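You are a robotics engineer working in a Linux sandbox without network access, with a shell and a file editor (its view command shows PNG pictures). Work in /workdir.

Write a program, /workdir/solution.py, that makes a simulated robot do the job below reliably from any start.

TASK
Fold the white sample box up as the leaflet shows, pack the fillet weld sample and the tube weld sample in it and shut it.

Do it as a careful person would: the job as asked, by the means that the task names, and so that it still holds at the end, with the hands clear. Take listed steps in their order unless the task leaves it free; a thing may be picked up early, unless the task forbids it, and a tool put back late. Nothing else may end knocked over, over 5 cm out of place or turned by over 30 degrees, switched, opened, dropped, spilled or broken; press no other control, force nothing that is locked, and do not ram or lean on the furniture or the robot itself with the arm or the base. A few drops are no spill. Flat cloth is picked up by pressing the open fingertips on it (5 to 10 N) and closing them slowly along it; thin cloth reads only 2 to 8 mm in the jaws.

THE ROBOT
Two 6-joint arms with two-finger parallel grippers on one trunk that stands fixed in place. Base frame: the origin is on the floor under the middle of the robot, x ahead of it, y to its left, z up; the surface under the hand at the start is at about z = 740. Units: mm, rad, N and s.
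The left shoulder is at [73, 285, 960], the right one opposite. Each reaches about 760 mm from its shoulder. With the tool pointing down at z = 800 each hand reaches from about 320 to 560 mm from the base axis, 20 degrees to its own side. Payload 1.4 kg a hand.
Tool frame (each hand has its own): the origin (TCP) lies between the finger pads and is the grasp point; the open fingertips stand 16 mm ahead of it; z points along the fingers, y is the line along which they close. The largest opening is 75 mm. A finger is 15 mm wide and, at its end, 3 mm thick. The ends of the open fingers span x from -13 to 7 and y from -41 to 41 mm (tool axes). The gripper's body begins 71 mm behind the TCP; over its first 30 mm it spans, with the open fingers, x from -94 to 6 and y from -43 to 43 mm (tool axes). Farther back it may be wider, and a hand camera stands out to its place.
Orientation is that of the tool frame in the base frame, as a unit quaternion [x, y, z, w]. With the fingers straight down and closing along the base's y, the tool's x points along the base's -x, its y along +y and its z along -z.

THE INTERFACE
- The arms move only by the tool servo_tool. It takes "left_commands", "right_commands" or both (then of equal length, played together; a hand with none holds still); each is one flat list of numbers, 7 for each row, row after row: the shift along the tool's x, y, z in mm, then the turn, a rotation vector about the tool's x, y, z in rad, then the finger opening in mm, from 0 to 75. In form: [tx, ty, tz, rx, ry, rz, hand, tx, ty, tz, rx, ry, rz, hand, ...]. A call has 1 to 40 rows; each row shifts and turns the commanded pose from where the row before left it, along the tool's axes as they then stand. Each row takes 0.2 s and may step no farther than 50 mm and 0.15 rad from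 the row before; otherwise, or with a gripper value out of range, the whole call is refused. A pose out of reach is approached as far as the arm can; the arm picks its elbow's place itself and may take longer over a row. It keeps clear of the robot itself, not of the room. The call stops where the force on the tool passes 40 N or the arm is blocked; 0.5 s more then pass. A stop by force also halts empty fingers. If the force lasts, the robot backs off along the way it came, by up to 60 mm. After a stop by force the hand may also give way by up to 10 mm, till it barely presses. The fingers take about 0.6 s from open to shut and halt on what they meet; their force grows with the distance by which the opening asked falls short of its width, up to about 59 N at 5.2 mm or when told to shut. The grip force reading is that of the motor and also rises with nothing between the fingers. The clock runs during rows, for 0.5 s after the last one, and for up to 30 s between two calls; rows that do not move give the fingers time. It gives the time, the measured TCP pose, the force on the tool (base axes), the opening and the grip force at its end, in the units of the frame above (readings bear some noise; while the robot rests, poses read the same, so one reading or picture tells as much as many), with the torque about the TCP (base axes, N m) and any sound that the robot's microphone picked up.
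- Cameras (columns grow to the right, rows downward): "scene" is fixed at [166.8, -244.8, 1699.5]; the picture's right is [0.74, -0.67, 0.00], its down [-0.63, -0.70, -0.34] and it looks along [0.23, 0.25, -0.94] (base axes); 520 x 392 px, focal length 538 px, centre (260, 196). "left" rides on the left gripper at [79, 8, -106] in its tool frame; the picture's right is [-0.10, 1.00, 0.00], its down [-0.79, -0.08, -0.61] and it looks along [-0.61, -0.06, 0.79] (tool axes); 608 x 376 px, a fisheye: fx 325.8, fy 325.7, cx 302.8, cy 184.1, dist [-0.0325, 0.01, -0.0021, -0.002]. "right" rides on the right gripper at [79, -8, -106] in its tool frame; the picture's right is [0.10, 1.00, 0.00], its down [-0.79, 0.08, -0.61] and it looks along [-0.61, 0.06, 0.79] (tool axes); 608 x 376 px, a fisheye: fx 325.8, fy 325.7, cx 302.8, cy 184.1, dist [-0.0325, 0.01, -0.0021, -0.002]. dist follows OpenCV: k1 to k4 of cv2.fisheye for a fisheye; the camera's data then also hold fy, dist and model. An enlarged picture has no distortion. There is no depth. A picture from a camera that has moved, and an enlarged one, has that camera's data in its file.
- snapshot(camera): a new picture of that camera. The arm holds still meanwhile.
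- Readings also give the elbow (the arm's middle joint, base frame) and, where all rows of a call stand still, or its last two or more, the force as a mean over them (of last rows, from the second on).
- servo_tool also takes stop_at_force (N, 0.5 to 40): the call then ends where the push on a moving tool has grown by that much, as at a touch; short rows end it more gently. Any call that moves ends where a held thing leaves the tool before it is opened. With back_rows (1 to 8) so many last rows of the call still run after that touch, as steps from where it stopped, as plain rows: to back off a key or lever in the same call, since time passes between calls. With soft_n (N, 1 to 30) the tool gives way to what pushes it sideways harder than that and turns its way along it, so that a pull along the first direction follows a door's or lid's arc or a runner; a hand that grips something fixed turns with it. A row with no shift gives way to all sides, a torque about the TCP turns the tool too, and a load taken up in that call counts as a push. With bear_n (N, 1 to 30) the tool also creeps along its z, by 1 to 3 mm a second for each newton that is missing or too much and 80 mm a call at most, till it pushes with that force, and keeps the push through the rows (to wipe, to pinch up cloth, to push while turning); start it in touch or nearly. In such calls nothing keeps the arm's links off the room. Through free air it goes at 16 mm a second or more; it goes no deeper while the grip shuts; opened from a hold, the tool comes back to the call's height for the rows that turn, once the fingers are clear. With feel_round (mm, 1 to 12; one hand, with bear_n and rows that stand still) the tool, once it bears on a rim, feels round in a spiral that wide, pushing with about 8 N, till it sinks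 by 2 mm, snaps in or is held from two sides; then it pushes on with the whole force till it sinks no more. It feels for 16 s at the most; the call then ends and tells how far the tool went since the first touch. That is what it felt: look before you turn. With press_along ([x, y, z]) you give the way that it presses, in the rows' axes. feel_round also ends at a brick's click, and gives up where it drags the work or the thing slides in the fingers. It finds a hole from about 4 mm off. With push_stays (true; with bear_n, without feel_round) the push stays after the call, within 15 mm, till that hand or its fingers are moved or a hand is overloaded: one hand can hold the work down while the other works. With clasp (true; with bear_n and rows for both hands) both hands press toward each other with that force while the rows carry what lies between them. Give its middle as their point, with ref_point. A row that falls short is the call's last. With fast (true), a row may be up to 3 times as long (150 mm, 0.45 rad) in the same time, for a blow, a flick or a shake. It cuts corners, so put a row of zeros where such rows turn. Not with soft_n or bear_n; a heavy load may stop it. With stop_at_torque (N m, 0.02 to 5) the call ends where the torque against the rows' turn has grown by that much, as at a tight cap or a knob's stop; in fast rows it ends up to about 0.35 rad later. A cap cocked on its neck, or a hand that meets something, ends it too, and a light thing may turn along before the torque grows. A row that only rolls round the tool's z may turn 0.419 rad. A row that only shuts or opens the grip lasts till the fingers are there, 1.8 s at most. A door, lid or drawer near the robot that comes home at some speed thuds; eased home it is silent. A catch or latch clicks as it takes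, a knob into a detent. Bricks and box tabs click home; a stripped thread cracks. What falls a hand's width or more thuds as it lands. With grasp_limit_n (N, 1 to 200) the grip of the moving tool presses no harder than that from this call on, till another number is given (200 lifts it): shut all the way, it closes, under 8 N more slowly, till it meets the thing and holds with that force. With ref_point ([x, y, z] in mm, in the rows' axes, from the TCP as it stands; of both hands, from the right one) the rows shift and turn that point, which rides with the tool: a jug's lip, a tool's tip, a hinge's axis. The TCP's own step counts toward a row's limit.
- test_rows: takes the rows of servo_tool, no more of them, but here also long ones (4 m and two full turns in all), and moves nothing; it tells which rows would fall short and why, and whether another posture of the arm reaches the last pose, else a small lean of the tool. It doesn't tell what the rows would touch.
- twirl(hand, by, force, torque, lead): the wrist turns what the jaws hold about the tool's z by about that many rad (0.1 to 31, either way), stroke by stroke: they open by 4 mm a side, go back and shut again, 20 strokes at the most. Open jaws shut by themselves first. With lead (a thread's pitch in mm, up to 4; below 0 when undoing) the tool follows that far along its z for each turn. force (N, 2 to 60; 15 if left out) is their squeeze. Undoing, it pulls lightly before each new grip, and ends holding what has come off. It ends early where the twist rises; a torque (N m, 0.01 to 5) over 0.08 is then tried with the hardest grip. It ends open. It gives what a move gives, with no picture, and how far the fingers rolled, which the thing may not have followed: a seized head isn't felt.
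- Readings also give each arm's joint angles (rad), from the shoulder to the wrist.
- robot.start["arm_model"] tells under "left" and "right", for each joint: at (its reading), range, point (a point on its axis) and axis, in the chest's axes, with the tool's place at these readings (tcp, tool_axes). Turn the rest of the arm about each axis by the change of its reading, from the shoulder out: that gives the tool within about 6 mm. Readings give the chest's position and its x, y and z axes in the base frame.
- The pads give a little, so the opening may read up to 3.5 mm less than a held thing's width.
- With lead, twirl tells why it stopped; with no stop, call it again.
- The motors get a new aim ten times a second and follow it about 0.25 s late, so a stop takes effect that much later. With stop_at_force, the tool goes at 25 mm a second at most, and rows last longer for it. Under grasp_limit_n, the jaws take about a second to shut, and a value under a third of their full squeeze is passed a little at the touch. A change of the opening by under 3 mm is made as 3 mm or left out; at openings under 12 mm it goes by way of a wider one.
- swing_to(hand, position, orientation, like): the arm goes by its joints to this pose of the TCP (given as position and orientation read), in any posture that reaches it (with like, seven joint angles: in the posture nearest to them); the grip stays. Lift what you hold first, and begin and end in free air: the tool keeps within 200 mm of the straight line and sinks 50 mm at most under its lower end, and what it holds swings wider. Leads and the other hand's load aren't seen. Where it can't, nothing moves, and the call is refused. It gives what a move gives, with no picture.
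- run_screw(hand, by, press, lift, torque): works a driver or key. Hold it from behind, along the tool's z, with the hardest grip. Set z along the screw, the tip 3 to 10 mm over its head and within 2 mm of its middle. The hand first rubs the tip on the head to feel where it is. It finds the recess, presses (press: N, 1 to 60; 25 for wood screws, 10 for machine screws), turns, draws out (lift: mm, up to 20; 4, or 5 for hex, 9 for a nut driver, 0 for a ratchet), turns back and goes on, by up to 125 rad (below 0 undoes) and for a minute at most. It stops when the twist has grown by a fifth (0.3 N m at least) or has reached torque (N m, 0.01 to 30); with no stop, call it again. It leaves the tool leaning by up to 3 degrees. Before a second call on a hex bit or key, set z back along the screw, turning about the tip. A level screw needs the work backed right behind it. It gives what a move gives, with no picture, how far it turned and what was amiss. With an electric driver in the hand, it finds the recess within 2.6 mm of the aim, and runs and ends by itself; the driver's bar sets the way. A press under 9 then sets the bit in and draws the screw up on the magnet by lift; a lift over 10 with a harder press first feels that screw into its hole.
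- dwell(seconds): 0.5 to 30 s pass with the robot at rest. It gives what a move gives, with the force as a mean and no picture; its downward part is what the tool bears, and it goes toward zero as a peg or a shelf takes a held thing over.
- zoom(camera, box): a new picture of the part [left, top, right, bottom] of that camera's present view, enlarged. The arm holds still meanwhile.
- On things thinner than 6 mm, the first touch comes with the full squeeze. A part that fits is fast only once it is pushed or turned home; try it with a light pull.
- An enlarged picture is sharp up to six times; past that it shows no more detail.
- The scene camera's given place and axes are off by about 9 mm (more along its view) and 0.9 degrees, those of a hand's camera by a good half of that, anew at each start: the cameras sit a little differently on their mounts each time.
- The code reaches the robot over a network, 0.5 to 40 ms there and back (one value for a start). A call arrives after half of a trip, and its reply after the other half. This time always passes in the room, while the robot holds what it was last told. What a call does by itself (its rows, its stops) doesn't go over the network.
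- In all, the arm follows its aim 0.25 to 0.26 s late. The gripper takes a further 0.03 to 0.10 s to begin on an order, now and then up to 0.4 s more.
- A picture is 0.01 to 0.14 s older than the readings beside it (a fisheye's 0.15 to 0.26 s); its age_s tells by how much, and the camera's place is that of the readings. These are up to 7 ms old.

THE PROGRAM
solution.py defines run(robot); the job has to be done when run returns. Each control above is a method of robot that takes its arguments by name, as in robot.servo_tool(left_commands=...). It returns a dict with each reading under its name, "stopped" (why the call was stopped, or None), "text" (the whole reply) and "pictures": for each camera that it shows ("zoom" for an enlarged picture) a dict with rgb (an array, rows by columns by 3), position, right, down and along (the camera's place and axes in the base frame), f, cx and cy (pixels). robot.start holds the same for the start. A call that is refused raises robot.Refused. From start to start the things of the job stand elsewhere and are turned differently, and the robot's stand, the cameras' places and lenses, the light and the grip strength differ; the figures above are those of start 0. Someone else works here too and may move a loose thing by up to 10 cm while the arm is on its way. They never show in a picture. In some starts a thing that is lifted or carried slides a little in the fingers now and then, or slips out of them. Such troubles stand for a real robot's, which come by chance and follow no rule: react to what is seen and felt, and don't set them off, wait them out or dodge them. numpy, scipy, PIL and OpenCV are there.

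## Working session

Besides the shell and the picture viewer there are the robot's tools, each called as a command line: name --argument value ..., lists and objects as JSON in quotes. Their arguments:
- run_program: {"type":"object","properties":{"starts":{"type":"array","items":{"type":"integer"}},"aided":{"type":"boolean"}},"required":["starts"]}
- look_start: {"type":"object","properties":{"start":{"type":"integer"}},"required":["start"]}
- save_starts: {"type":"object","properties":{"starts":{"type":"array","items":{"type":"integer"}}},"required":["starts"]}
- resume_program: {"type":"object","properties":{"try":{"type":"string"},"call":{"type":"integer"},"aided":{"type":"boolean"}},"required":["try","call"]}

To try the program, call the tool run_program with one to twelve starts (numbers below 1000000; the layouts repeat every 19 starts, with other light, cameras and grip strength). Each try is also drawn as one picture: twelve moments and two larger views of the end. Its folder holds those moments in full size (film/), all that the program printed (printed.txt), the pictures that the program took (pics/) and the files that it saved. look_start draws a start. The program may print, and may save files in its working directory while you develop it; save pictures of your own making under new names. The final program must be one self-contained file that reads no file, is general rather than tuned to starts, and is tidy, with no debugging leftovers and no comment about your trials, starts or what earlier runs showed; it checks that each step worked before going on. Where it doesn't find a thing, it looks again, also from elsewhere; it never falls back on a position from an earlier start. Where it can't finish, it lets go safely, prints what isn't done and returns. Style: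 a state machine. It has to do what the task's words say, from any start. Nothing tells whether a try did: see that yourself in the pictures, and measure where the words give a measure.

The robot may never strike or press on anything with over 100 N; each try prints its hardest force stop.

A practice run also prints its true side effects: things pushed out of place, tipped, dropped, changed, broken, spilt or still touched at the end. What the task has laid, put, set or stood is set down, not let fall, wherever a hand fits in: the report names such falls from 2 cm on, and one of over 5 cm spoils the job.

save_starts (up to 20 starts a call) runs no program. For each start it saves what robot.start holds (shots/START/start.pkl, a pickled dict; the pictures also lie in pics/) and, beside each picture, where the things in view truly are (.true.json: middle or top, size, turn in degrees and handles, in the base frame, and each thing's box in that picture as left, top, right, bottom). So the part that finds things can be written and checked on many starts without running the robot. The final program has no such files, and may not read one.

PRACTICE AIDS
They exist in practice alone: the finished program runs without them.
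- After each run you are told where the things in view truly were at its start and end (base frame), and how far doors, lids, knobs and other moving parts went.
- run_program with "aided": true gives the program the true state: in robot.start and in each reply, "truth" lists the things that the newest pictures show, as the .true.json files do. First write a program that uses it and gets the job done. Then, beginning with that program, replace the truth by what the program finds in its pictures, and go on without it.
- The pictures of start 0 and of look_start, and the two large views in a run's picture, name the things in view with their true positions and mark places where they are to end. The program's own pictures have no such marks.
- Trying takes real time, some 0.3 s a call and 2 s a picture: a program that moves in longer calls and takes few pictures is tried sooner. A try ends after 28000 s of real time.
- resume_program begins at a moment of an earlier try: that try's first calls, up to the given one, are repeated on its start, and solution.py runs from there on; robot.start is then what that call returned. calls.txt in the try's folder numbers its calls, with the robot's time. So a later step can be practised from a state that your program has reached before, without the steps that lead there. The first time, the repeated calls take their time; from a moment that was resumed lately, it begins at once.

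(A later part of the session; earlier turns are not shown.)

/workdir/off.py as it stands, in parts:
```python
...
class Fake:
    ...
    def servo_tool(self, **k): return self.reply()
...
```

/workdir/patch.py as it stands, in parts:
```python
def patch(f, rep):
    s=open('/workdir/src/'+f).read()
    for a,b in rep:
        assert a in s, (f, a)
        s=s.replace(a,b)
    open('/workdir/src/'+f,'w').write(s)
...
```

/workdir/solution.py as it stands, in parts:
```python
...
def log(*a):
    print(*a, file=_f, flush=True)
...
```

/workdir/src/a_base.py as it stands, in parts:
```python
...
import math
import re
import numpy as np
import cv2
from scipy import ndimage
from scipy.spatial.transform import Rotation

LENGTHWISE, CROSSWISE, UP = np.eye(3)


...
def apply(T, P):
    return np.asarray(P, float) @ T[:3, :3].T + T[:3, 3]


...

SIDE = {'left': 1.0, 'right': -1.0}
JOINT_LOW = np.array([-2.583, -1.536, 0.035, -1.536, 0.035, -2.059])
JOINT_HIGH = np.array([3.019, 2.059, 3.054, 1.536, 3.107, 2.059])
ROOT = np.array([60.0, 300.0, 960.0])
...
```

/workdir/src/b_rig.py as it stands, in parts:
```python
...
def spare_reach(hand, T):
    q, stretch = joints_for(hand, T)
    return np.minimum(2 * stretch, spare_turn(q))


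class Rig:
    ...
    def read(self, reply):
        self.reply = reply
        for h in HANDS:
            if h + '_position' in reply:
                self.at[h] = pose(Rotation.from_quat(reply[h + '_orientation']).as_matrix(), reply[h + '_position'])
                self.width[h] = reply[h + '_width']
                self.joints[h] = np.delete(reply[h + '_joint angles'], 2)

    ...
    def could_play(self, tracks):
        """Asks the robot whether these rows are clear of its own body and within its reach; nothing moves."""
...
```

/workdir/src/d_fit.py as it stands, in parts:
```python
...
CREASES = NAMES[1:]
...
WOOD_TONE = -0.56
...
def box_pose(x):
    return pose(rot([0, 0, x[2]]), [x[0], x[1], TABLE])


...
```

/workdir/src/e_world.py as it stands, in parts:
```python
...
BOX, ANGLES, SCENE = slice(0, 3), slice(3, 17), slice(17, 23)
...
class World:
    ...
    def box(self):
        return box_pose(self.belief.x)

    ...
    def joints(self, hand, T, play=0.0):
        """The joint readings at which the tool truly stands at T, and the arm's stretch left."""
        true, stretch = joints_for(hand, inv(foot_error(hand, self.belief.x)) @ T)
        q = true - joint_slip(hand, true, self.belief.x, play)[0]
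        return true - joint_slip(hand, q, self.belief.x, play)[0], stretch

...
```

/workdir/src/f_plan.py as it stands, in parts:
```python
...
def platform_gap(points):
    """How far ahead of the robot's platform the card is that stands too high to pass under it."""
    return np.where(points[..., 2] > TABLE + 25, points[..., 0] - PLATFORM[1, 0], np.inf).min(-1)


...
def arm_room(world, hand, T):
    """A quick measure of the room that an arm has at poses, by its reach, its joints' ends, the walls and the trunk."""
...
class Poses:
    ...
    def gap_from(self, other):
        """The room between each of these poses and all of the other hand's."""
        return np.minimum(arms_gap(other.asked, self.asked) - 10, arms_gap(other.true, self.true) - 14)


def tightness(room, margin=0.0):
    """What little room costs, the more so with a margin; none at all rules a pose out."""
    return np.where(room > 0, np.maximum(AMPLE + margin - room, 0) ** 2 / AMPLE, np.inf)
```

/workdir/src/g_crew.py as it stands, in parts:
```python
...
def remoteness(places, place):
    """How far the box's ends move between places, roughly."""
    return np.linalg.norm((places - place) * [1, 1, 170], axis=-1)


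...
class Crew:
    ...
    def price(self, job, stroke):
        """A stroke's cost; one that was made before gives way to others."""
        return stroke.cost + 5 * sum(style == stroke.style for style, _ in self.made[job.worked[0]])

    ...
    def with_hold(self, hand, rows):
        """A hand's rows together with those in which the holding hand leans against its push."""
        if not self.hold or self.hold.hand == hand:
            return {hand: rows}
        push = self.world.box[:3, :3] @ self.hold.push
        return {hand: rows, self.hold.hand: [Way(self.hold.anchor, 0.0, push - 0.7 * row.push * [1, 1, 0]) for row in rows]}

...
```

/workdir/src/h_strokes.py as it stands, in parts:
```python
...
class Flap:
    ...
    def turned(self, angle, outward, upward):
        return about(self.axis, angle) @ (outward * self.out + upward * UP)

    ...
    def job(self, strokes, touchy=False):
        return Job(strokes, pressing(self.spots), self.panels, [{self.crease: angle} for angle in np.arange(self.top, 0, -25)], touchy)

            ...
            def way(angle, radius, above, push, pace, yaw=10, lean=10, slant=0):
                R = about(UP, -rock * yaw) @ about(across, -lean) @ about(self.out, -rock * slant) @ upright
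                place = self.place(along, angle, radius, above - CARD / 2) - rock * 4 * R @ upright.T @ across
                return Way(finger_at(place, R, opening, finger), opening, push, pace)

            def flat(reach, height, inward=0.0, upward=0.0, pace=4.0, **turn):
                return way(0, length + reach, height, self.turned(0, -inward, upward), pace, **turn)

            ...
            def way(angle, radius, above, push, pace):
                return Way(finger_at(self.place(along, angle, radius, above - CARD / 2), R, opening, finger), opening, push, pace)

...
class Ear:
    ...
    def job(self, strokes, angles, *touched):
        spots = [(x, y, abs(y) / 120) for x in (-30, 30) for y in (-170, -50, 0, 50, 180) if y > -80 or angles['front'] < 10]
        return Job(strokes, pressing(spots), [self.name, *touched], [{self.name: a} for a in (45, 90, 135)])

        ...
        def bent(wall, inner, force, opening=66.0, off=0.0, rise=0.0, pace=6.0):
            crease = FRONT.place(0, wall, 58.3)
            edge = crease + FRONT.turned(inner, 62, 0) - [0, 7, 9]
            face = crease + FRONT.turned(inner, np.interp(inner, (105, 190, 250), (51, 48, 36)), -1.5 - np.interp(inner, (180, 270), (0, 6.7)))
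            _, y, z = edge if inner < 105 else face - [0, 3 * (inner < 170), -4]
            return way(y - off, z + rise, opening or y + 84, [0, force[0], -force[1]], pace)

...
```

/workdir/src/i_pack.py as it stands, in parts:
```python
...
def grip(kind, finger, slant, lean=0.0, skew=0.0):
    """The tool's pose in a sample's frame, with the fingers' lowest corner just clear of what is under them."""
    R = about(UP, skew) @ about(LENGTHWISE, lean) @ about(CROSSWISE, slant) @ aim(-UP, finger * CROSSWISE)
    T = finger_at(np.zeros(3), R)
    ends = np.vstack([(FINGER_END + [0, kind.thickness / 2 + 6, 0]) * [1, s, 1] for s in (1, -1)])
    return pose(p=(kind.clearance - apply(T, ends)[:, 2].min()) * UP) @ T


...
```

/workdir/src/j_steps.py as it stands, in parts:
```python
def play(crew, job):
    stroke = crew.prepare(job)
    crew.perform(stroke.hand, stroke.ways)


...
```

```bash
cd /workdir && cat > wrapl.py <<'EOF'
import ast, glob, io, tokenize, sys
LIMIT = 130
def wrap_once(src):
    lines = src.split('\n')
    toks = list(tokenize.generate_tokens(io.StringIO(src).readline))
    stack, cands = [], {}
    for i, t in enumerate(toks):
        if t.type == tokenize.OP and t.string in '([{':
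            stack.append(t.end[1])
        elif t.type == tokenize.OP and t.string in ')]}':
            stack.pop()
        elif stack:
            row = t.start[0]
            if t.type == tokenize.OP and t.string == ',' and toks[i+1].start[0] == row and toks[i+1].type != tokenize.NL and toks[i+1].string not in ')]}':
                cands.setdefault(row, []).append((len(stack), t.end[1], toks[i+1].start[1], stack[-1], 1))
            if t.type == tokenize.NAME and t.string in ('for', 'if', 'and', 'or') and toks[i-1].end[0] == row:
                cands.setdefault(row, []).append((len(stack), toks[i-1].end[1], t.start[1], stack[-1], 0 if t.string == 'for' else 2))
    for n, line in enumerate(lines, 1):
        if len(line) > LIMIT and n not in SKIP:
            ok = [c for c in cands.get(n, []) if c[1] <= LIMIT and c[3] + len(line) - c[2] <= LIMIT and c[3] < 75 and len(line) - c[2] > 12]
            if not ok:
                SKIP.add(n); print('by hand', n, line.strip()[:170]); continue
            c = min(ok, key=lambda c: (c[0], c[4], -c[1]))
            lines[n-1:n] = [line[:c[1]], ' ' * c[3] + line[c[2]:]]
            print('\n'.join(lines[n-1:n+1]))
            return '\n'.join(lines), True
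    return src, False
for f in sorted(glob.glob('src/[a-y]_*.py')):
    print('==', f)
    src = old = open(f).read(); SKIP = set(); more = True
    while more:
        src, more = wrap_once(src)
    assert ast.dump(ast.parse(src)) == ast.dump(ast.parse(old))
    open(f, 'w').write(src)
EOF
python3 wrapl.py
```

```text
== src/a_base.py
== src/b_rig.py
            rows += [Way(blend(last.T, way.T, s), last.opening + s * (opening - last.opening),
                         last.push + s * (way.push - last.push),
== src/c_model.py
WING_SHAPE = [(72.0, 145.2), (82.0, 147.2), (92.0, 153.7), (102.0, 165.0), (112.0, 180.0), (122.3, 200.0), (122.3, 266.0),
              (72.0, 285.5)]
== src/d_fit.py
        tone, bright = (np.median(image[woody])
                        for image in (blue - red, red)) if woody.sum() > 500 else (WOOD_TONE, math.log(120))
        weight = np.minimum(1.0, length) * np.where(backed, np.clip(cut_width / 1.5 - 0.5, 0, 1),
                                                    sample(self.card, uv - 3 * normal))
by hand 195 drop = self.sign[:, None] * (pale[:, :-3] - pale[:, 3:]) + 0.25 * self.shaded[:, None] * np.maximum(light[:, 3:] - light[:, :-3], 0)
== src/e_table.py
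VOXELS = np.stack(np.meshgrid(np.arange(150, 861, CELL), np.arange(-640, 641, CELL), TABLE + np.arange(0, 301, 25),
                              indexing='ij'), -1)
by hand 13 """A kind of weld sample: its size, the height of the face that shows, how thick it is where it is gripped, and how far over the table."""
by hand 16 self.name, self.size, self.thickness, self.clearance, self.blots = name, np.array(size, float), thickness, clearance, blots
== src/e_world.py
SOUGHT_TOGETHER = [[(crease,)] for crease in CREASES[:6]] + [[('front',), ('top', 'inner')],
                                                             [('back',), ('lid',)]] + [[(crease,)] for crease in CREASES[-3:]]
        return any(old.moved(self.box).distance(thing) < 32 or (old.kind is thing.kind and self.in_box(thing))
                   for old in self.packed)
by hand 141 """What it costs to slide the box to these places close by other things; infinite where it would meet one or leave the table."""
            faces = [apply(T, np.pad(outline, ((0, 0), (0, 1))))
                     for outline, T in zip(OUTLINES, panel_poses(self.angles).values())]
            for _, *place in best_places(view, self.camera(view, prior.x)[0], card, faces, prior.x[:2], 110 + 2 * spread, turns,
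                                         5.0, 25)[:4]:
== src/f_plan.py
                          for s in (1, -1)] + [(-44, 0, -152, 30), (-54, 11, -159, 35), (88, 3, -129, 13),
                                               (40, 0, -116, 11)], float)
RADII = np.concatenate([FINGER_BALLS[:, 3], FINGER_BALLS[:, 3], GRIPPER_BALLS[:, 3], WRIST_BALLS[:, 3],
                        [33, 33, 33, 35, 42, 38, 38, 38]])
                           wrist + FOREARM_STOPS[:, None] * (elbow - wrist),
                           elbow + UPPER_ARM_STOPS[:, None] * (shoulder - elbow)], -2)
                                       (MOST_OFFSET + 35 - offset) / 2,
                                       np.where(T[:, 2, :3] @ TIP + T[:, 2, 3] > TABLE - 3, np.inf, 0),
== src/g_crew.py
PLACES = np.array([(x, y, math.radians(yaw)) for x in range(300, 501, 25) for y in range(-175, 246, 35)
                   for yaw in range(-60, 61, 15)])
FINGER_END = np.array([(x, y, z) for z, back, thick in ((16, -13, 3.2), (-8, -24, 9), (-24, -39, 16)) for x in (back, 7)
                       for y in (0, thick)], float)
by hand 105 """One way of doing a move: a hand, a cost, and its phases, lists of stops in the box frame from above the work to clear of it."""
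    for wall, finger, along, (slant, cost) in itertools.product(walls, (1, -1), alongs,
                                                                both_ways((14, 0.5), (28, 1.5), (42, 3.5))):
        return apply(world.box,
                     np.vstack([card_points({**world.angles, **changes}, but)] + [thing.points() for thing in world.packed]))
by hand 203 """What it costs to do a job with the box at these places: near the robot's platform, or where it was tried time and again."""
        return 6 * np.maximum(tried - 1,
                              0) + np.array([tightness(platform_gap(apply(box_pose(place), swept)) + 5) for place in places])
            poses.room = np.minimum(poses.room,
                                    Poses(self.world, hand, self.world.box @ pose(p=shift) @ T[keep], 0.0, NO_PUSH).room + 4)
by hand 246 total = own + cost + twist + job.touchy * twist ** 2 + tightness(np.minimum(held.room, held.gap_from(poses)), job.margin)
by hand 248 total += (4 + 12 * (style == stroke.style)) * np.exp(-np.linalg.norm((T - refused) * [60, 60, 60, 1], axis=(1, 2)) / 80)
by hand 265 own = np.minimum(own, self.price(job, stroke) + tightness(arm_room(world, stroke.hand, T.reshape(-1, 4, 4)).reshape(T.shape[:2]).min(1)))
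                later = Poses(world, hand, pose(p=part * shift) @ poses.T, 0.0,
                              -DRAG_FORCE * UP + TABLE_GRIP * DRAG_FORCE * unit(shift))
        return Poses(self.world, hand, self.world.tool(hand, self.rig.goal[hand])[None], self.rig.opening[hand],
                     self.rig.push[hand])
            poses = Poses(self.world, hand, path,
                          np.maximum(opening, self.rig.opening[hand] * (np.arange(len(path)) < 5)), NO_PUSH)
        cost += tightness(np.minimum.reduce([poses.gap_to(self.card()), poses.gap_to(world.clutter),
                                             poses.gap_from(self.standing(OTHER[hand]))]))
            if len(tried) < 24 and all(np.linalg.norm(lenses[k] - eye) > gap for group, gap in ((eyes, 80), (tried, 45))
                                       for eye in group):
        if remoteness(world.belief.x[BOX],
                      before[BOX]) > 25 or np.abs(world.belief.x[ANGLES] - before[ANGLES]).max() > 12 or self.hold is not hold:
                rows = rig.track(hand, [Way(rig.at[hand], opening, pace=8),
                                        Way(world.reading_for(hand, hovering(T, rise, along)), pace=10)])
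                if min(spare_reach(hand, row.T)
                       for row in rows) >= 2 and rig.could_play({hand: rows}) and not rig.play({hand: rows}):
                if min(spare_reach(stroke.hand, row.T)
                       for row in rows) > 3 and self.rig.could_play(self.with_hold(stroke.hand, rows)):
by hand 600 """Takes a flap's edge on from the first of these stops, pushing harder along its arc where it lags; False if it slips off."""
== src/h_strokes.py
        return Job(strokes, pressing(self.spots), self.panels,
                   [{self.crease: angle} for angle in np.arange(self.top, 0, -25)], touchy)
            walk = [flat(-1, 0, 2.5, -2.5), flat(-2, 0, firm, -2), flat(-2, 3, firm, 0, slant=10),
                    flat(-2, 6, firm, first, slant=21),
            rise, *others = self.carry(length, math.degrees(17 / length), 4.0,
                                       lambda *stop: way(*stop, yaw=-2, lean=11, slant=21))
            push = strength * self.turned(angle, -squeeze,
                                          turn) - force * UP - np.interp(force, (0, 8, 14), (0, 1.6, 5)) * self.out
            leave = [way(a, gap, pace=10)
                     for a, gap in ((150, 0), (125, 0), (100, 3))] + [way(84, 13, 0, rise, 10, 16) for rise in (0, 50)]
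            strokes.append(Stroke(hand, cost + max(overhang - 13, 0) / 2,
                                  [way(start, 12, rise=50), way(start, 12, pace=12)] + arc[:2], arc[2:],
              [(-s * x, y, abs(y) / 40) for x in (5, 35) for y in (-60, -30, 0, 30, 60)], (14, 18, 22, 26))
         for name, s in (('+', 1), ('-', -1))]
FRONT = Flap('front', 80, [(0, 120.5, 0), (10, 120.5, 0.5), (-10, 120.5, 0.5)],
             [(x, y, 0.0) for x in (-25, 0, 25) for y in (-30, 10, 45)])
TUCK = Flap('flap', 125, [(0, 48.5, 0), (36, 48.5, 0.3), (-36, 48.5, 0.3)],
            [(x, y, 0.0) for x in (-35, 0, 35) for y in (180, 195)])
            face = crease + FRONT.turned(inner, np.interp(inner, (105, 190, 250), (51, 48, 36)),
                                         -1.5 - np.interp(inner, (180, 270), (0, 6.7)))
        over += [bent(92, *stop)
                 for stop in ((115, (3, 1)), (135, (2.5, 2.5)), (155, (1.5, 3.3)), (175, (0.3, 3.8))) if stop[0] > 100 + curl]
        down = [bent(90, *stop)
                for stop in ((192, (0, 4)), (205, (1, 4), 0), (220, (2, 3.5), 0), (235, (2.5, 3), 0), (250, (2.5, 2), 0))]
        strokes.append(Stroke(hand, cost, over, down, rock, seat,
                              [seated(0, 13), way(-50, 28, 60.0), way(-50, 100, 66.0, pace=16)]))
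        back = [way(top - 14, 156, 0, 1.5, 0, 12), way(top - 28, 156, pace=12), way(top - 30, 180, pace=12),
                way(top - 18, 195, pace=20)]
        up = [under(start, 0, 0, (0, 48, 50)), under(start, 0, 0, (0, 30, -2), 16), under(start, 0, 0, (0, 18, -4), 6),
              under(start, 0.8, 0.5, (0, 0, -4))]
            up = [Way(finger_at(apply(face, [0, 139.8 + reach, -off]), R), 0.0, pace=12)
                  for reach, off in ((150, 45), (120, 20), (120, 4))]
        up += [behind(*stop) for stop in ((78, 128, 1.3), (95, 118, 1.6), (110, 112, 1.6), (125, 105, 1.6), (140, 100, 1.6))
               if stop[0] > back + lid + 8]
== src/i_pack.py
by hand 24 """A way to pack a sample: the hand, its grip in the sample's frame, its pose in the box frame, and where the sample then lies."""
    berths = [b for b in berths
              if np.linalg.norm(b.moved(world.box).points()[:, None, :2] - others[:, :2], axis=-1).min(initial=99) > 14]
        stops = [Poses(world, hand, hovering(flat, h), wide, NO_PUSH)
                 for h, wide in ((0, kind.thickness), (0, opening), (height, opening))]
        ways = [way(top + 70 * UP), way(top + 8 * UP, pace=14), way(top, 7), way(top, 7, 3), way(top + shift, 7, 4),
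                way(top + shift, 7, 4)]
== src/j_steps.py
== src/k_task.py
        parts = (('folding the box', self.locked), ('packing the samples', len(self.world.packed) == len(KINDS)),
                 ('shutting the lid', self.checked))
== src/l_run.py
```

```bash
cd /workdir && cat patch.py; grep -n -B1 -A2 'last.opening + s \* (opening' src/b_rig.py; grep -n -B2 -A2 'SOUGHT_TOGETHER =' src/e_world.py; sed -n 4,9p src/f_plan.py; grep -n -A3 'walk = \[flat' src/h_strokes.py;  grep -n -B2 -A3 'max(overhang - 13' src/h_strokes.py; grep -n -A3 '^SIDES' src/h_strokes.py; sed -n 200,207p src/g_crew.py; sed -n 243,249p src/g_crew.py; sed -n 260,266p src/g_crew.py; grep -n -B3 -A3 'remoteness(world.belief.x\[BOX\],$' src/g_crew.py; grep -n -B3 -A3 'if min(spare_reach' src/g_crew.py; grep -n -B2 -A2 'tone, bright = ' src/d_fit.py
```

```text
def patch(f, rep):
    s=open('/workdir/src/'+f).read()
    for a,b in rep:
        assert a in s, (f, a)
        s=s.replace(a,b)
    open('/workdir/src/'+f,'w').write(s)
def between(f, a, b, new):
    s=open('/workdir/src/'+f).read(); i=s.index(a); j=s.index(b,i) if b else len(s)
    open('/workdir/src/'+f,'w').write(s[:i]+new+s[j:])
155-            n = math.ceil(max(1, shift / way.pace, angle / 0.12, np.linalg.norm(way.push - last.push) / 2.5))
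156:            rows += [Way(blend(last.T, way.T, s), last.opening + s * (opening - last.opening),
157-                         last.push + s * (way.push - last.push),
158-                         point=way.point) for s in np.arange(1, n + 1) / n]
11-TIP_CORNER = np.array([6.0, 38.8, 16.0])
12-SHOVE = (40.0, 15.0)  # mm, degrees
13:SOUGHT_TOGETHER = [[(crease,)] for crease in CREASES[:6]] + [[('front',), ('top', 'inner')],
14-                                                             [('back',), ('lid',)]] + [[(crease,)] for crease in CREASES[-3:]]
15-SETTLE = (24, 16, 10, 7, 5, 3, 3)
FINGER_BALLS = np.array([(7, -9, 4, 5), (-4, 9, -3, 10), (0, 20, -58, 8), (-36, 16, -46, 9), (-58, 28, -78, 7)], float)
GRIPPER_BALLS = np.array([(x, s * y, z, r) for x, y, z, r in ((-15, 43, -94, 11), (-51, 33, -101, 8), (-98, 30, -74, 11))
                          for s in (1, -1)] + [(-44, 0, -152, 30), (-54, 11, -159, 35), (88, 3, -129, 13),
                                               (40, 0, -116, 11)], float)
WRIST_BALLS = np.array([(73, 0, 0, 36), (53, 0, -43, 30), (8, 0, -64, 50)], float)
FOREARM_STOPS, UPPER_ARM_STOPS = np.array([0.2, 0.4, 0.6, 0.8, 1.0]), np.array([0.18, 0.36, 0.54])
69:            walk = [flat(-1, 0, 2.5, -2.5), flat(-2, 0, firm, -2), flat(-2, 3, firm, 0, slant=10),
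70-                    flat(-2, 6, firm, first, slant=21),
71-                    flat(-2, 6, firm, first, slant=21, yaw=-3)]
72-            rise, *others = self.carry(length, math.degrees(17 / length), 4.0,
179-            leave = [way(a, gap, pace=10)
180-                     for a, gap in ((150, 0), (125, 0), (100, 3))] + [way(84, 13, 0, rise, 10, 16) for rise in (0, 50)]
181:            strokes.append(Stroke(hand, cost + max(overhang - 13, 0) / 2,
182-                                  [way(start, 12, rise=50), way(start, 12, pace=12)] + arc[:2], arc[2:],
183-                                  [Way(flat, 6.5, pace=4)] + [Way(flat, 6.5)] * 4, leave))
184-        return self.job(strokes, angles, self.wall)
188:SIDES = [Flap('side' + name, 158, [(0, 58.5, 0.5), (28, 58.5, 0), (-28, 58.5, 0), (55, 58.5, 1), (-55, 58.5, 1)],
189-              [(-s * x, y, abs(y) / 40) for x in (5, 35) for y in (-60, -30, 0, 30, 60)], (14, 18, 22, 26))
190-         for name, s in (('+', 1), ('-', -1))]
191-FRONT = Flap('front', 80, [(0, 120.5, 0), (10, 120.5, 0.5), (-10, 120.5, 0.5)],
        return apply(inv(self.world.box), points[np.unique(points.round(), axis=0, return_index=True)[1]])

    def place_cost(self, job, places, swept):
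        """What it costs to do a job with the box at these places: near the robot's platform, or where it was tried time and again."""
        tried = sum(remoteness(places, place) < 45 for _, place in self.made[job.worked[0]])
        return 6 * np.maximum(tried - 1,
                              0) + np.array([tightness(platform_gap(apply(box_pose(place), swept)) + 5) for place in places])

            T, held, cost = holds[hand]
            if len(T):
                twist = (stroke.twist(T[:, :3, 3]) / 220) ** 2
                total = own + cost + twist + job.touchy * twist ** 2 + tightness(np.minimum(held.room, held.gap_from(poses)), job.margin)
                for style, refused in job.refused:
                    total += (4 + 12 * (style == stroke.style)) * np.exp(-np.linalg.norm((T - refused) * [60, 60, 60, 1], axis=(1, 2)) / 80)
                if total.min() < best[0]:
        effort = DRAG_COST + remoteness(places, home) / 40 + world.slide_cost(places)
        places, effort = places[np.isfinite(effort)], effort[np.isfinite(effort)]
        boxes, own = np.array([box_pose(place) for place in places]).reshape(-1, 1, 4, 4), np.full(len(places), np.inf)
        for stroke in job.strokes:
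            T = boxes @ np.array([w.T for w in stroke.ways[::3]])
            own = np.minimum(own, self.price(job, stroke) + tightness(arm_room(world, stroke.hand, T.reshape(-1, 4, 4)).reshape(T.shape[:2]).min(1)))
        own += self.place_cost(job, places, self.swept(job)[::5])
465-        self.travel(hand, world.box @ T, opening)
466-        there = self.rig.goal[hand]
467-        self.inspect(hand)
468:        if remoteness(world.belief.x[BOX],
469-                      before[BOX]) > 25 or np.abs(world.belief.x[ANGLES] - before[ANGLES]).max() > 12 or self.hold is not hold:
470-            return False
471-        if self.rig.goal[hand] is not there:
506-            for along in (0.4, 1.0, 0.0) if rise > 0 else ():
507-                rows = rig.track(hand, [Way(rig.at[hand], opening, pace=8),
508-                                        Way(world.reading_for(hand, hovering(T, rise, along)), pace=10)])
509:                if min(spare_reach(hand, row.T)
510-                       for row in rows) >= 2 and rig.could_play({hand: rows}) and not rig.play({hand: rows}):
511-                    break
512-            rows = self.route(hand, STANDBY[hand], opening)[1] if hold and hand != hold.hand else None
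--
554-                if not stroke or not self.approach(stroke.hand, stroke.ways[0].T, stroke.ways[0].opening):
555-                    continue
556-                rows = self.rig.track(stroke.hand, self.readings(stroke.hand, stroke.ways))
557:                if min(spare_reach(stroke.hand, row.T)
558-                       for row in rows) > 3 and self.rig.could_play(self.with_hold(stroke.hand, rows)):
559-                    self.worker, self.worked = stroke.hand, job.worked
560-                    self.made[job.worked[0]].append((stroke.style, self.world.belief.x[BOX].copy()))
129-        brownish = np.abs(green - red - 0.38 * (blue - red)) < 0.08
130-        woody = brownish & (red > math.log(45)) & (np.abs(blue - red - WOOD_TONE) < 0.2)
131:        tone, bright = (np.median(image[woody])
132-                        for image in (blue - red, red)) if woody.sum() > 500 else (WOOD_TONE, math.log(120))
133-        self.pale, self.light = blue - red - np.float32(tone), red - np.float32(bright)
```

```bash
cd /workdir && cat > tidy1.py <<'EOF'
from patch import *
patch('b_rig.py', [("""last.push + s * (way.push - last.push),
                         point=way.point) for""", """last.push + s * (way.push - last.push), point=way.point) for""")])
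patch('d_fit.py', [("""        tone, bright = (np.median(image[woody])
                        for image in (blue - red, red)) if woody.sum() > 500 else (WOOD_TONE, math.log(120))
""", """        tone, bright = WOOD_TONE, math.log(120)
        if woody.sum() > 500:
            tone, bright = np.median((blue - red)[woody]), np.median(red[woody])
"""),
("""        drop = self.sign[:, None] * (pale[:, :-3] - pale[:, 3:]) + 0.25 * self.shaded[:, None] * np.maximum(light[:, 3:] - light[:, :-3], 0)
""", """        drop = (self.sign[:, None] * (pale[:, :-3] - pale[:, 3:])
                + 0.25 * self.shaded[:, None] * np.maximum(light[:, 3:] - light[:, :-3], 0))
""")])
patch('e_table.py', [('"""A kind of weld sample: its size, the height of the face that shows, how thick it is where it is gripped, and how far over the table."""',
  '"""A kind of weld sample: its size, the height of the face that shows, how thick and how far up it is at the grip."""'),
  ("self.name, self.size, self.thickness, self.clearance, self.blots = name, np.array(size, float), thickness, clearance, blots",
   "self.name, self.size, self.blots = name, np.array(size, float), blots\n        self.thickness, self.clearance = thickness, clearance")])
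patch('e_world.py', [("""SOUGHT_TOGETHER = [[(crease,)] for crease in CREASES[:6]] + [[('front',), ('top', 'inner')],
                                                             [('back',), ('lid',)]] + [[(crease,)] for crease in CREASES[-3:]]""",
"""SOUGHT_TOGETHER = ([[(crease,)] for crease in CREASES[:6]] + [[('front',), ('top', 'inner')], [('back',), ('lid',)]]
                   + [[(crease,)] for crease in CREASES[-3:]])"""),
('"""What it costs to slide the box to these places close by other things; infinite where it would meet one or leave the table."""',
 '"""The cost of sliding the box to these places; infinite where it would meet a thing or leave the table."""')])
patch('f_plan.py', [("""                          for s in (1, -1)] + [(-44, 0, -152, 30), (-54, 11, -159, 35), (88, 3, -129, 13),
                                               (40, 0, -116, 11)], float)""",
"""                          for s in (1, -1)]
                         + [(-44, 0, -152, 30), (-54, 11, -159, 35), (88, 3, -129, 13), (40, 0, -116, 11)], float)""")])
patch('g_crew.py', [
('"""One way of doing a move: a hand, a cost, and its phases, lists of stops in the box frame from above the work to clear of it."""',
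 '"""One way of doing a move: a hand, a cost and phases, lists of stops in the box frame from above the work to clear of it."""'),
('"""What it costs to do a job with the box at these places: near the robot\'s platform, or where it was tried time and again."""',
 '"""The cost of doing a job with the box at these places: near the robot\'s platform, or where it was often tried."""'),
("""        return 6 * np.maximum(tried - 1,
                              0) + np.array([tightness(platform_gap(apply(box_pose(place), swept)) + 5) for place in places])
""", """        cramped = np.array([tightness(platform_gap(apply(box_pose(place), swept)) + 5) for place in places])
        return 6 * np.maximum(tried - 1, 0) + cramped
"""),
("""                total = own + cost + twist + job.touchy * twist ** 2 + tightness(np.minimum(held.room, held.gap_from(poses)), job.margin)
""", """                room = np.minimum(held.room, held.gap_from(poses))
                total = own + cost + twist + job.touchy * twist ** 2 + tightness(room, job.margin)
"""),
("""                    total += (4 + 12 * (style == stroke.style)) * np.exp(-np.linalg.norm((T - refused) * [60, 60, 60, 1], axis=(1, 2)) / 80)
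""", """                    apart = np.linalg.norm((T - refused) * [60, 60, 60, 1], axis=(1, 2))
                    total += (4 + 12 * (style == stroke.style)) * np.exp(-apart / 80)
"""),
("""            own = np.minimum(own, self.price(job, stroke) + tightness(arm_room(world, stroke.hand, T.reshape(-1, 4, 4)).reshape(T.shape[:2]).min(1)))
""", """            room = arm_room(world, stroke.hand, T.reshape(-1, 4, 4)).reshape(T.shape[:2]).min(1)
            own = np.minimum(own, self.price(job, stroke) + tightness(room))
"""),
("""        if remoteness(world.belief.x[BOX],
                      before[BOX]) > 25 or np.abs(world.belief.x[ANGLES] - before[ANGLES]).max() > 12 or self.hold is not hold:
""", """        moved, bent = remoteness(world.belief.x[BOX], before[BOX]), np.abs(world.belief.x[ANGLES] - before[ANGLES]).max()
        if moved > 25 or bent > 12 or self.hold is not hold:
"""),
("""                if min(spare_reach(hand, row.T)
                       for row in rows) >= 2 and rig.could_play({hand: rows}) and not rig.play({hand: rows}):
""", """                spare = min(spare_reach(hand, row.T) for row in rows)
                if spare >= 2 and rig.could_play({hand: rows}) and not rig.play({hand: rows}):
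"""),
("""                if min(spare_reach(stroke.hand, row.T)
                       for row in rows) > 3 and self.rig.could_play(self.with_hold(stroke.hand, rows)):
""", """                spare = min(spare_reach(stroke.hand, row.T) for row in rows)
                if spare > 3 and self.rig.could_play(self.with_hold(stroke.hand, rows)):
"""),
('"""Takes a flap\'s edge on from the first of these stops, pushing harder along its arc where it lags; False if it slips off."""',
 '"""Takes a flap\'s edge along these stops, pushing harder along its arc where it lags; False if it slips off."""'),
])
patch('h_strokes.py', [("""                    flat(-2, 6, firm, first, slant=21),
                    flat(-2, 6, firm, first, slant=21, yaw=-3)]""", """                    flat(-2, 6, firm, first, slant=21), flat(-2, 6, firm, first, slant=21, yaw=-3)]"""),
("""            push = strength * self.turned(angle, -squeeze,
                                          turn) - force * UP - np.interp(force, (0, 8, 14), (0, 1.6, 5)) * self.out
""", """            push = (strength * self.turned(angle, -squeeze, turn) - force * UP
                    - np.interp(force, (0, 8, 14), (0, 1.6, 5)) * self.out)
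"""),
("""            leave = [way(a, gap, pace=10)
                     for a, gap in ((150, 0), (125, 0), (100, 3))] + [way(84, 13, 0, rise, 10, 16) for rise in (0, 50)]
""", """            leave = [way(a, gap, pace=10) for a, gap in ((150, 0), (125, 0), (100, 3))]
            leave += [way(84, 13, 0, rise, 10, 16) for rise in (0, 50)]
"""),
("""        over += [bent(92, *stop)
                 for stop in ((115, (3, 1)), (135, (2.5, 2.5)), (155, (1.5, 3.3)), (175, (0.3, 3.8))) if stop[0] > 100 + curl]
""", """        over += [bent(92, *stop) for stop in ((115, (3, 1)), (135, (2.5, 2.5)), (155, (1.5, 3.3)), (175, (0.3, 3.8)))
                 if stop[0] > 100 + curl]
""")])
patch('i_pack.py', [('"""A way to pack a sample: the hand, its grip in the sample\'s frame, its pose in the box frame, and where the sample then lies."""',
 '"""A way to pack a sample: the hand, its grip in the sample\'s frame, its pose in the box frame and the sample\'s berth."""')])

HEAD = {
 'b_rig.py': 'The rig: stops and pushes become rows of servo_tool.',
 'c_model.py': 'The box as a tree of panels, and the cameras.',
 'd_fit.py': 'Seeing the box: the edges of the model are matched with those in a picture.',
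 'e_table.py': 'Seeing the samples and whatever else stands on the table.',
 'e_world.py': 'What is believed of the box, the arms and the cameras.',
 'f_plan.py': 'Room for the arms.',
 'g_crew.py': 'Two hands at work: one holds the box, the other makes a stroke.',
 'h_strokes.py': 'The strokes that fold the box, in the box frame.',
 'i_pack.py': 'Packing the samples.',
 'j_steps.py': 'Making the strokes, by feel.',
 'k_task.py': 'The job.',
}
for f, text in HEAD.items():
    s = open('src/' + f).read().lstrip('\n')
    open('src/' + f, 'w').write(f'\n\n# ---- {text}\n\n' + s)
s = open('src/a_base.py').read()
doc = '''"""Folds a roll-end mailer box as its leaflet shows, packs two weld samples in it and shuts it.

The order is: both sides up, the four ears in, the front wall up and rolled over its ears till the tabs click, the samples in,
the lid's wings and flap in, the lid over and its flap tucked behind the front wall. Card springs back, so each crease is
overfolded and then looked at; Task, the state machine, picks each step from what was last seen.

Units are mm, N and s; angles are in degrees for creases and in rad for joints and turns of the box. The box frame has its
origin in the middle of the box's floor, with y toward the lid and z up.
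"""
'''
s = s.replace("import re\nimport numpy as np\nimport cv2\n", "import re\n\nimport cv2\nimport numpy as np\n")
s = s.replace("\nLENGTHWISE, CROSSWISE, UP = np.eye(3)", "\n\n# ---- Geometry.\n\nLENGTHWISE, CROSSWISE, UP = np.eye(3)")
s = s.replace("\n\nSIDE = {'left'", "\n\n# ---- The arms' joints.\n\nSIDE = {'left'")
open('src/a_base.py', 'w').write(doc + s)
EOF
python3 tidy1.py && cat src/[a-y]_*.py > solution.py && python3 -c "import solution" && grep -n '.\{131,\}' solution.py | cut -c1-170; wc -l solution.py; grep -n 'room' src/g_crew.py | sed -n 1,40p; grep -n '\bspare\b\|\bmoved\b\|\bbent\b\|\bapart\b\|\bcramped\b' src/g_crew.py
```

```text
2813 solution.py
124:    It must also have room when it is shifted by any of its later moves."""
216:        poses.room = np.minimum.reduce([poses.room, self.world.table.depth(poses.T[:, :3, :3] @ TIP + poses.T[:, :3, 3]) - 25,
217:                                        3 * arm_room(self.world, hand, hovering(poses.T, *hover(holds.opening)))])
218:        keep = np.argsort(cost + tightness(poses.room))[:min(700, np.sum(poses.room > 0))]
220:        poses.room = np.minimum.reduce([poses.room, poses.gap_to(card, 4), poses.gap_to(self.world.clutter)])
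222:            poses.room = np.minimum(poses.room,
223:                                    Poses(self.world, hand, self.world.box @ pose(p=shift) @ T[keep], 0.0, NO_PUSH).room + 4)
224:        free = poses.room > 0
228:        """The cost of the roomiest stroke for a job, the stroke, and a hold to go with it."""
233:            room = poses.room.min()
234:            if room > 0:
235:                room = min(room, poses.gap_to(card, 8).min(), poses.gap_to(self.world.clutter).min())
236:            if room > 0:
237:                ranked.append((here + self.price(job, stroke) + tightness(room, job.margin), stroke, poses))
248:                room = np.minimum(held.room, held.gap_from(poses))
249:                total = own + cost + twist + job.touchy * twist ** 2 + tightness(room, job.margin)
258:        """The place (x, y, turn) for the box that makes most room for a job, or None if none beats a cost."""
269:            room = arm_room(world, stroke.hand, T.reshape(-1, 4, 4)).reshape(T.shape[:2]).min(1)
270:            own = np.minimum(own, self.price(job, stroke) + tightness(room))
298:                room = poses.room.min()
299:                if room > 0:
300:                    room = min(room, poses.pick([0]).gap_to(card, 8)[0], poses.gap_to(world.clutter).min())
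301:                best = min(best, (cost + tightness(room), hold), key=lambda entry: entry[0])
329:                poses.room = np.minimum.reduce([poses.room, later.room, later.gap_to(world.clutter)])
330:            total = cost + tightness(poses.room)
365:        """The roomiest of a few ways through free air to a true pose: how much room it lacks, and its rows.
377:            room = np.minimum.reduce([poses.room, poses.gap_to(card), poses.gap_to(self.world.clutter), poses.gap_from(other) + 6,
379:            lack = (np.minimum(min(room[0], room[-1]) - 1, 18) - room).max()
381:            leaving = np.logical_and.accumulate(room <= 0)
382:            if np.any(room <= leaving * max(room[0] - 3, -15)):
385:                tight.append((max(lack, 0) - room[leaving].sum(), rows))
416:        cost = HOLD_COSTS / 2 + np.abs(poses.q - self.rig.joints[hand]).max(1) + tightness(poses.room)
546:            raise NoRoom(f'no room to work on the {job.worked[0]}')
570:        raise Trouble(f'the arms have no room at the {job.worked[0]}')
96:    """Tool poses, a row apart, on the way by the joints from stop to stop."""
207:        cramped = np.array([tightness(platform_gap(apply(box_pose(place), swept)) + 5) for place in places])
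208:        return 6 * np.maximum(tried - 1, 0) + cramped
251:                    apart = np.linalg.norm((T - refused) * [60, 60, 60, 1], axis=(1, 2))
252:                    total += (4 + 12 * (style == stroke.style)) * np.exp(-apart / 80)
473:        moved, bent = remoteness(world.belief.x[BOX], before[BOX]), np.abs(world.belief.x[ANGLES] - before[ANGLES]).max()
474:        if moved > 25 or bent > 12 or self.hold is not hold:
481:        """False if the box has moved meanwhile."""
514:                spare = min(spare_reach(hand, row.T) for row in rows)
515:                if spare >= 2 and rig.could_play({hand: rows}) and not rig.play({hand: rows}):
522:            world.bent(crease, 20.0)
537:        """Chooses a stroke, and has the box placed and held for it; None if the box has moved meanwhile."""
562:                spare = min(spare_reach(stroke.hand, row.T) for row in rows)
563:                if spare > 3 and self.rig.could_play(self.with_hold(stroke.hand, rows)):
```

```bash
cd /workdir && sed -n 226,282p src/g_crew.py; sed -n 468,478p src/g_crew.py; cp solution.py tmp/solution_125.py
```

```text
    def choose(self, job):
        """The cost of the roomiest stroke for a job, the stroke, and a hold to go with it."""
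        card, swept = self.card(job.worked), self.swept(job)
        ranked, here = [], self.place_cost(job, self.world.belief.x[None, BOX], swept)[0]
        for stroke in job.strokes:
            poses = self.poses(stroke.hand, stroke.ways)
            room = poses.room.min()
            if room > 0:
                room = min(room, poses.gap_to(card, 8).min(), poses.gap_to(self.world.clutter).min())
            if room > 0:
                ranked.append((here + self.price(job, stroke) + tightness(room, job.margin), stroke, poses))
        best, holds = (np.inf, None, None), {}
        for own, stroke, poses in sorted(ranked, key=lambda entry: entry[0])[:14]:
            if own >= best[0]:
                break
            hand = OTHER[stroke.hand]
            if hand not in holds:
                holds[hand] = self.free_holds(hand, job.holds, apply(self.world.box, swept))
            T, held, cost = holds[hand]
            if len(T):
                twist = (stroke.twist(T[:, :3, 3]) / 220) ** 2
                room = np.minimum(held.room, held.gap_from(poses))
                total = own + cost + twist + job.touchy * twist ** 2 + tightness(room, job.margin)
                for style, refused in job.refused:
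                    apart = np.linalg.norm((T - refused) * [60, 60, 60, 1], axis=(1, 2))
                    total += (4 + 12 * (style == stroke.style)) * np.exp(-apart / 80)
                if total.min() < best[0]:
                    best = (total.min(), stroke, Hold(hand, T[total.argmin()], job.holds.push, job.holds.opening))
        return best

    def better_place(self, job, to_beat):
        """The place (x, y, turn) for the box that makes most room for a job, or None if none beats a cost."""
        world, home = self.world, self.world.belief.x[BOX].copy()
        if self.standing_walls():
            places = np.vstack([PLACES, home + STEPS])
        else:
            places = np.vstack([PLACES[PLACES[:, 2] == 0] + [0, 0, home[2]], home + STEPS[STEPS[:, 2] == 0]])
        effort = DRAG_COST + remoteness(places, home) / 40 + world.slide_cost(places)
        places, effort = places[np.isfinite(effort)], effort[np.isfinite(effort)]
        boxes, own = np.array([box_pose(place) for place in places]).reshape(-1, 1, 4, 4), np.full(len(places), np.inf)
        for stroke in job.strokes:
            T = boxes @ np.array([w.T for w in stroke.ways[::3]])
            room = arm_room(world, stroke.hand, T.reshape(-1, 4, 4)).reshape(T.shape[:2]).min(1)
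            own = np.minimum(own, self.price(job, stroke) + tightness(room))
        own += self.place_cost(job, places, self.swept(job)[::5])
        hope = own + effort + remoteness(places, job.place) / 15
        best, tried = (to_beat, None), np.array([home])
        for k in np.argsort(hope):
            if len(tried) > (12 if best[0] < 35 else 30):
                break
            if own[k] + effort[k] + 6 < best[0] and remoteness(tried, places[k]).min() > 35:
                tried = np.vstack([tried, places[k]])
                world.belief.x[BOX] = places[k]
                best = min(best, (self.choose(job)[0] + effort[k], places[k]), key=lambda entry: entry[0])
        world.belief.x[BOX] = home
        return best[1]
        world, hold = self.world, self.hold
        before = world.belief.x[:17].copy()
        self.travel(hand, world.box @ T, opening)
        there = self.rig.goal[hand]
        self.inspect(hand)
        moved, bent = remoteness(world.belief.x[BOX], before[BOX]), np.abs(world.belief.x[ANGLES] - before[ANGLES]).max()
        if moved > 25 or bent > 12 or self.hold is not hold:
            return False
        if self.rig.goal[hand] is not there:
            self.travel(hand, world.box @ T, opening)
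        return True
```

run_program --starts '[62,63,64,65,66,67,68,69,70,71]' --aided false

```text
start 62: the program ran to its end; ended at 996 s after 546 calls; force stops 0; side effects: none; picture: runs/125_start62/film.png
truly, at the start (base frame, mm): white sample box middle [469.0, 127.0, 741.0], turned 9.0 degrees; fillet weld sample middle [575.0, -111.0, 749.0], turned 61.0 degrees; white sample box inside top [469.0, 129.0, 743.0], turned 9.0 degrees; tube weld sample middle [413.0, -221.0, 751.0], turned 122.0 degrees; white sample box left front ear middle [383.0, 4.0, 741.0], turned to -0.0 degrees (shut 90.0, open 0.0); white sample box left lid wing middle [340.0, 329.0, 741.0], turned to 0.0 degrees (shut 90.0, open 0.0); white sample box lid flap middle [418.0, 440.0, 741.0], turned to 0.0 degrees (shut 90.0, open 0.0); white sample box inner wall middle [498.0, -45.0, 741.0], turned to -0.0 degrees (shut 90.0, open 0.0); white sample box wall top middle [493.0, -14.0, 741.0], turned to -0.0 degrees (shut 90.0, open 0.0); white sample box front wall middle [487.0, 18.0, 741.0], turned to -0.0 degrees (shut 90.0, open 0.0); white sample box lid middle [434.0, 341.0, 741.0], turned to 0.0 degrees (shut 90.0, open 0.0); white sample box left side middle [365.0, 110.0, 741.0], turned to -0.0 degrees (shut 90.0, open 0.0); large ball finial middle [446.0, 620.0, 766.0], turned -90.0 degrees; white sample box left back ear middle [348.0, 216.0, 741.0], turned to 0.0 degrees (shut 90.0, open 0.0); large ball finial middle [446.0, 690.0, 766.0], turned -90.0 degrees; white sample box right lid wing middle [527.0, 360.0, 741.0], turned to 0.0 degrees (shut 90.0, open 0.0)
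truly, at the end (base frame, mm): white sample box middle [405.0, -133.0, 741.0], turned 2.0 degrees; white sample box wall top middle [407.0, -212.0, 800.0], turned to 81.3 degrees (shut 90.0, open 0.0); white sample box front wall middle [407.0, -215.0, 771.0], turned to 89.6 degrees (shut 90.0, open 0.0); white sample box inner wall middle [407.0, -208.0, 772.0], turned to 97.9 degrees (shut 90.0, open 0.0); white sample box lid flap middle [407.0, -204.0, 772.0], turned to 86.7 degrees (shut 90.0, open 0.0); white sample box left side middle [328.0, -136.0, 771.0], turned to 89.5 degrees (shut 90.0, open 0.0); white sample box left lid wing middle [333.0, -132.0, 776.0], turned to 90.4 degrees (shut 90.0, open 0.0); white sample box lid middle [404.0, -126.0, 798.0], turned to 93.2 degrees (shut 90.0, open 0.0); white sample box right lid wing middle [476.0, -127.0, 776.0], turned to 89.9 degrees (shut 90.0, open 0.0); white sample box right side middle [481.0, -131.0, 771.0], turned to 89.5 degrees (shut 90.0, open 0.0); white sample box left back ear middle [355.0, -57.0, 771.0], turned to 89.6 degrees (shut 90.0, open 0.0); white sample box back wall middle [402.0, -51.0, 771.0], turned to 87.9 degrees (shut 90.0, open 0.0); large ball finial middle [446.0, 620.0, 766.0], turned -90.0 degrees; small ball finial middle [516.0, 620.0, 760.0], turned -90.0 degrees
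truly, parts that move: white sample box left front ear turns from 90 (shut) to 0 (open) degrees: -0 at the start, -43.2 to 172 on the way, 89.6 at the end; white sample box left lid wing turns from 90 (shut) to 0 (open) degrees: 0 at the start, 0 to 172 on the way, 90.4 at the end; white sample box lid flap turns from 90 (shut) to 0 (open) degrees: 0 at the start, 0 to 136 on the way, 86.7 at the end; white sample box inner wall turns from 90 (shut) to 0 (open) degrees: -0 at the start, -0 to 112.1 on the way, 97.9 at the end; white sample box wall top turns from 90 (shut) to 0 (open) degrees: -0 at the start, -0.3 to 96.8 on the way, 81.3 at the end; white sample box front wall turns from 90 (shut) to 0 (open) degrees: -0 at the start, -1.5 to 90.5 on the way, 89.6 at the end; white sample box lid turns from 90 (shut) to 0 (open) degrees: 0 at the start, -0.5 to 93.2 on the way, 93.2 at the end; white sample box left side turns from 90 (shut) to 0 (open) degrees: -0 at the start, -0 to 150.6 on the way, 89.5 at the end
The box is folded, packed and shut.

start 63: the program ran to its end; ended at 1327 s after 694 calls; force stops 1, the hardest at 58 N; side effects: none; picture: runs/125_start63/film.png
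truly, at the start (base frame, mm): white sample box middle [429.0, -124.0, 741.0], turned -33.0 degrees; fillet weld sample middle [257.0, -386.0, 749.0], turned -132.0 degrees; white sample box inside top [430.0, -122.0, 743.0], turned -33.0 degrees; tube weld sample middle [350.0, -452.0, 751.0], turned -60.0 degrees; white sample box inner wall middle [334.0, -271.0, 741.0], turned to -0.0 degrees (shut 90.0, open 0.0); white sample box wall top middle [352.0, -244.0, 741.0], turned to -0.0 degrees (shut 90.0, open 0.0); white sample box front wall middle [369.0, -217.0, 741.0], turned to -0.0 degrees (shut 90.0, open 0.0); white sample box left front ear middle [282.0, -158.0, 741.0], turned to -0.0 degrees (shut 90.0, open 0.0); white sample box right front ear middle [460.0, -271.0, 741.0], turned to -0.0 degrees (shut 90.0, open 0.0); white sample box left lid wing middle [468.0, 112.0, 741.0], turned to 0.0 degrees (shut 90.0, open 0.0); white sample box left side middle [340.0, -67.0, 741.0], turned to -0.0 degrees (shut 90.0, open 0.0); white sample box right side middle [518.0, -181.0, 741.0], turned to -0.0 degrees (shut 90.0, open 0.0); white sample box left back ear middle [398.0, 24.0, 741.0], turned to 0.0 degrees (shut 90.0, open 0.0); white sample box lid flap middle [600.0, 143.0, 741.0], turned to 0.0 degrees (shut 90.0, open 0.0); leaflet middle [668.0, -362.0, 873.0], turned -148.0 degrees; white sample box lid middle [545.0, 58.0, 741.0], turned to 0.0 degrees (shut 90.0, open 0.0)
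truly, at the end (base frame, mm): white sample box middle [426.0, -177.0, 741.0], turned 1.0 degrees; white sample box wall top middle [427.0, -255.0, 800.0], turned to 86.6 degrees (shut 90.0, open 0.0); white sample box lid flap middle [426.0, -247.0, 778.0], turned to 88.4 degrees (shut 90.0, open 0.0); white sample box front wall middle [427.0, -259.0, 771.0], turned to 89.5 degrees (shut 90.0, open 0.0); white sample box left lid wing middle [353.0, -174.0, 778.0], turned to 88.3 degrees (shut 90.0, open 0.0); white sample box inner wall middle [426.0, -251.0, 771.0], turned to 92.7 degrees (shut 90.0, open 0.0); white sample box left side middle [349.0, -178.0, 771.0], turned to 89.9 degrees (shut 90.0, open 0.0); white sample box lid middle [425.0, -170.0, 801.0], turned to 91.3 degrees (shut 90.0, open 0.0); white sample box left back ear middle [377.0, -99.0, 771.0], turned to 89.5 degrees (shut 90.0, open 0.0); white sample box right lid wing middle [497.0, -172.0, 778.0], turned to 90.0 degrees (shut 90.0, open 0.0); white sample box right side middle [501.0, -176.0, 771.0], turned to 91.1 degrees (shut 90.0, open 0.0); white sample box back wall middle [425.0, -94.0, 771.0], turned to 87.8 degrees (shut 90.0, open 0.0); leaflet middle [668.0, -362.0, 873.0], turned -148.0 degrees
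truly, parts that move: white sample box inner wall turns from 90 (shut) to 0 (open) degrees: -0 at the start, -0 to 112.2 on the way, 92.7 at the end; white sample box wall top turns from 90 (shut) to 0 (open) degrees: -0 at the start, -0.1 to 97.8 on the way, 86.6 at the end; white sample box front wall turns from 90 (shut) to 0 (open) degrees: -0 at the start, -0.2 to 90.5 on the way, 89.5 at the end; white sample box left front ear turns from 90 (shut) to 0 (open) degrees: -0 at the start, -45 to 172 on the way, 89.6 at the end; white sample box right front ear turns from 90 (shut) to 0 (open) degrees: -0 at the start, -76.7 to 172 on the way, 89.6 at the end; white sample box left lid wing turns from 90 (shut) to 0 (open) degrees: 0 at the start, -0.2 to 172 on the way, 88.3 at the end; white sample box left side turns from 90 (shut) to 0 (open) degrees: -0 at the start, -0 to 151 on the way, 89.9 at the end; white sample box right side turns from 90 (shut) to 0 (open) degrees: -0 at the start, -0 to 160.7 on the way, 91.1 at the end
The box is folded, packed and shut.

start 64: the program ran to its end; ended at 1239 s after 674 calls; force stops 2, the hardest at 40 N; side effects: none; picture: runs/125_start64/film.png
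truly, at the start (base frame, mm): white sample box middle [388.0, 127.0, 741.0], turned -6.0 degrees; fillet weld sample middle [502.0, -119.0, 749.0], turned -79.0 degrees; white sample box inside top [388.0, 129.0, 743.0], turned -6.0 degrees; tube weld sample middle [623.0, -99.0, 751.0], turned 14.0 degrees; white sample box back wall middle [399.0, 237.0, 741.0], turned to -0.0 degrees (shut 90.0, open 0.0); white sample box inner wall middle [371.0, -47.0, 741.0], turned to -0.0 degrees (shut 90.0, open 0.0); white sample box left side middle [283.0, 137.0, 741.0], turned to -0.0 degrees (shut 90.0, open 0.0); white sample box left back ear middle [294.0, 244.0, 741.0], turned to 0.0 degrees (shut 90.0, open 0.0); white sample box wall top middle [374.0, -16.0, 741.0], turned to -0.0 degrees (shut 90.0, open 0.0); white sample box front wall middle [377.0, 17.0, 741.0], turned to -0.0 degrees (shut 90.0, open 0.0); white sample box left front ear middle [272.0, 30.0, 741.0], turned to -0.0 degrees (shut 90.0, open 0.0); white sample box right side middle [493.0, 116.0, 741.0], turned to -0.0 degrees (shut 90.0, open 0.0); white sample box right back ear middle [504.0, 223.0, 741.0], turned to 0.0 degrees (shut 90.0, open 0.0); white sample box lid middle [410.0, 342.0, 741.0], turned to 0.0 degrees (shut 90.0, open 0.0); white sample box left lid wing middle [316.0, 355.0, 741.0], turned to 0.0 degrees (shut 90.0, open 0.0); white sample box right front ear middle [482.0, 9.0, 741.0], turned to -0.0 degrees (shut 90.0, open 0.0)
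truly, at the end (base frame, mm): white sample box wall top middle [385.0, -212.0, 800.0], turned to 84.7 degrees (shut 90.0, open 0.0); white sample box front wall middle [385.0, -215.0, 771.0], turned to 89.5 degrees (shut 90.0, open 0.0); white sample box inner wall middle [385.0, -208.0, 771.0], turned to 94.6 degrees (shut 90.0, open 0.0); white sample box lid flap middle [385.0, -204.0, 769.0], turned to 85.7 degrees (shut 90.0, open 0.0); white sample box left side middle [309.0, -134.0, 771.0], turned to 91.2 degrees (shut 90.0, open 0.0); white sample box left lid wing middle [312.0, -129.0, 774.0], turned to 89.1 degrees (shut 90.0, open 0.0); white sample box lid middle [384.0, -126.0, 797.0], turned to 94.2 degrees (shut 90.0, open 0.0); white sample box right side middle [461.0, -133.0, 771.0], turned to 90.2 degrees (shut 90.0, open 0.0); white sample box back wall middle [384.0, -51.0, 771.0], turned to 87.9 degrees (shut 90.0, open 0.0); large ball finial middle [496.0, 670.0, 766.0], turned -90.0 degrees
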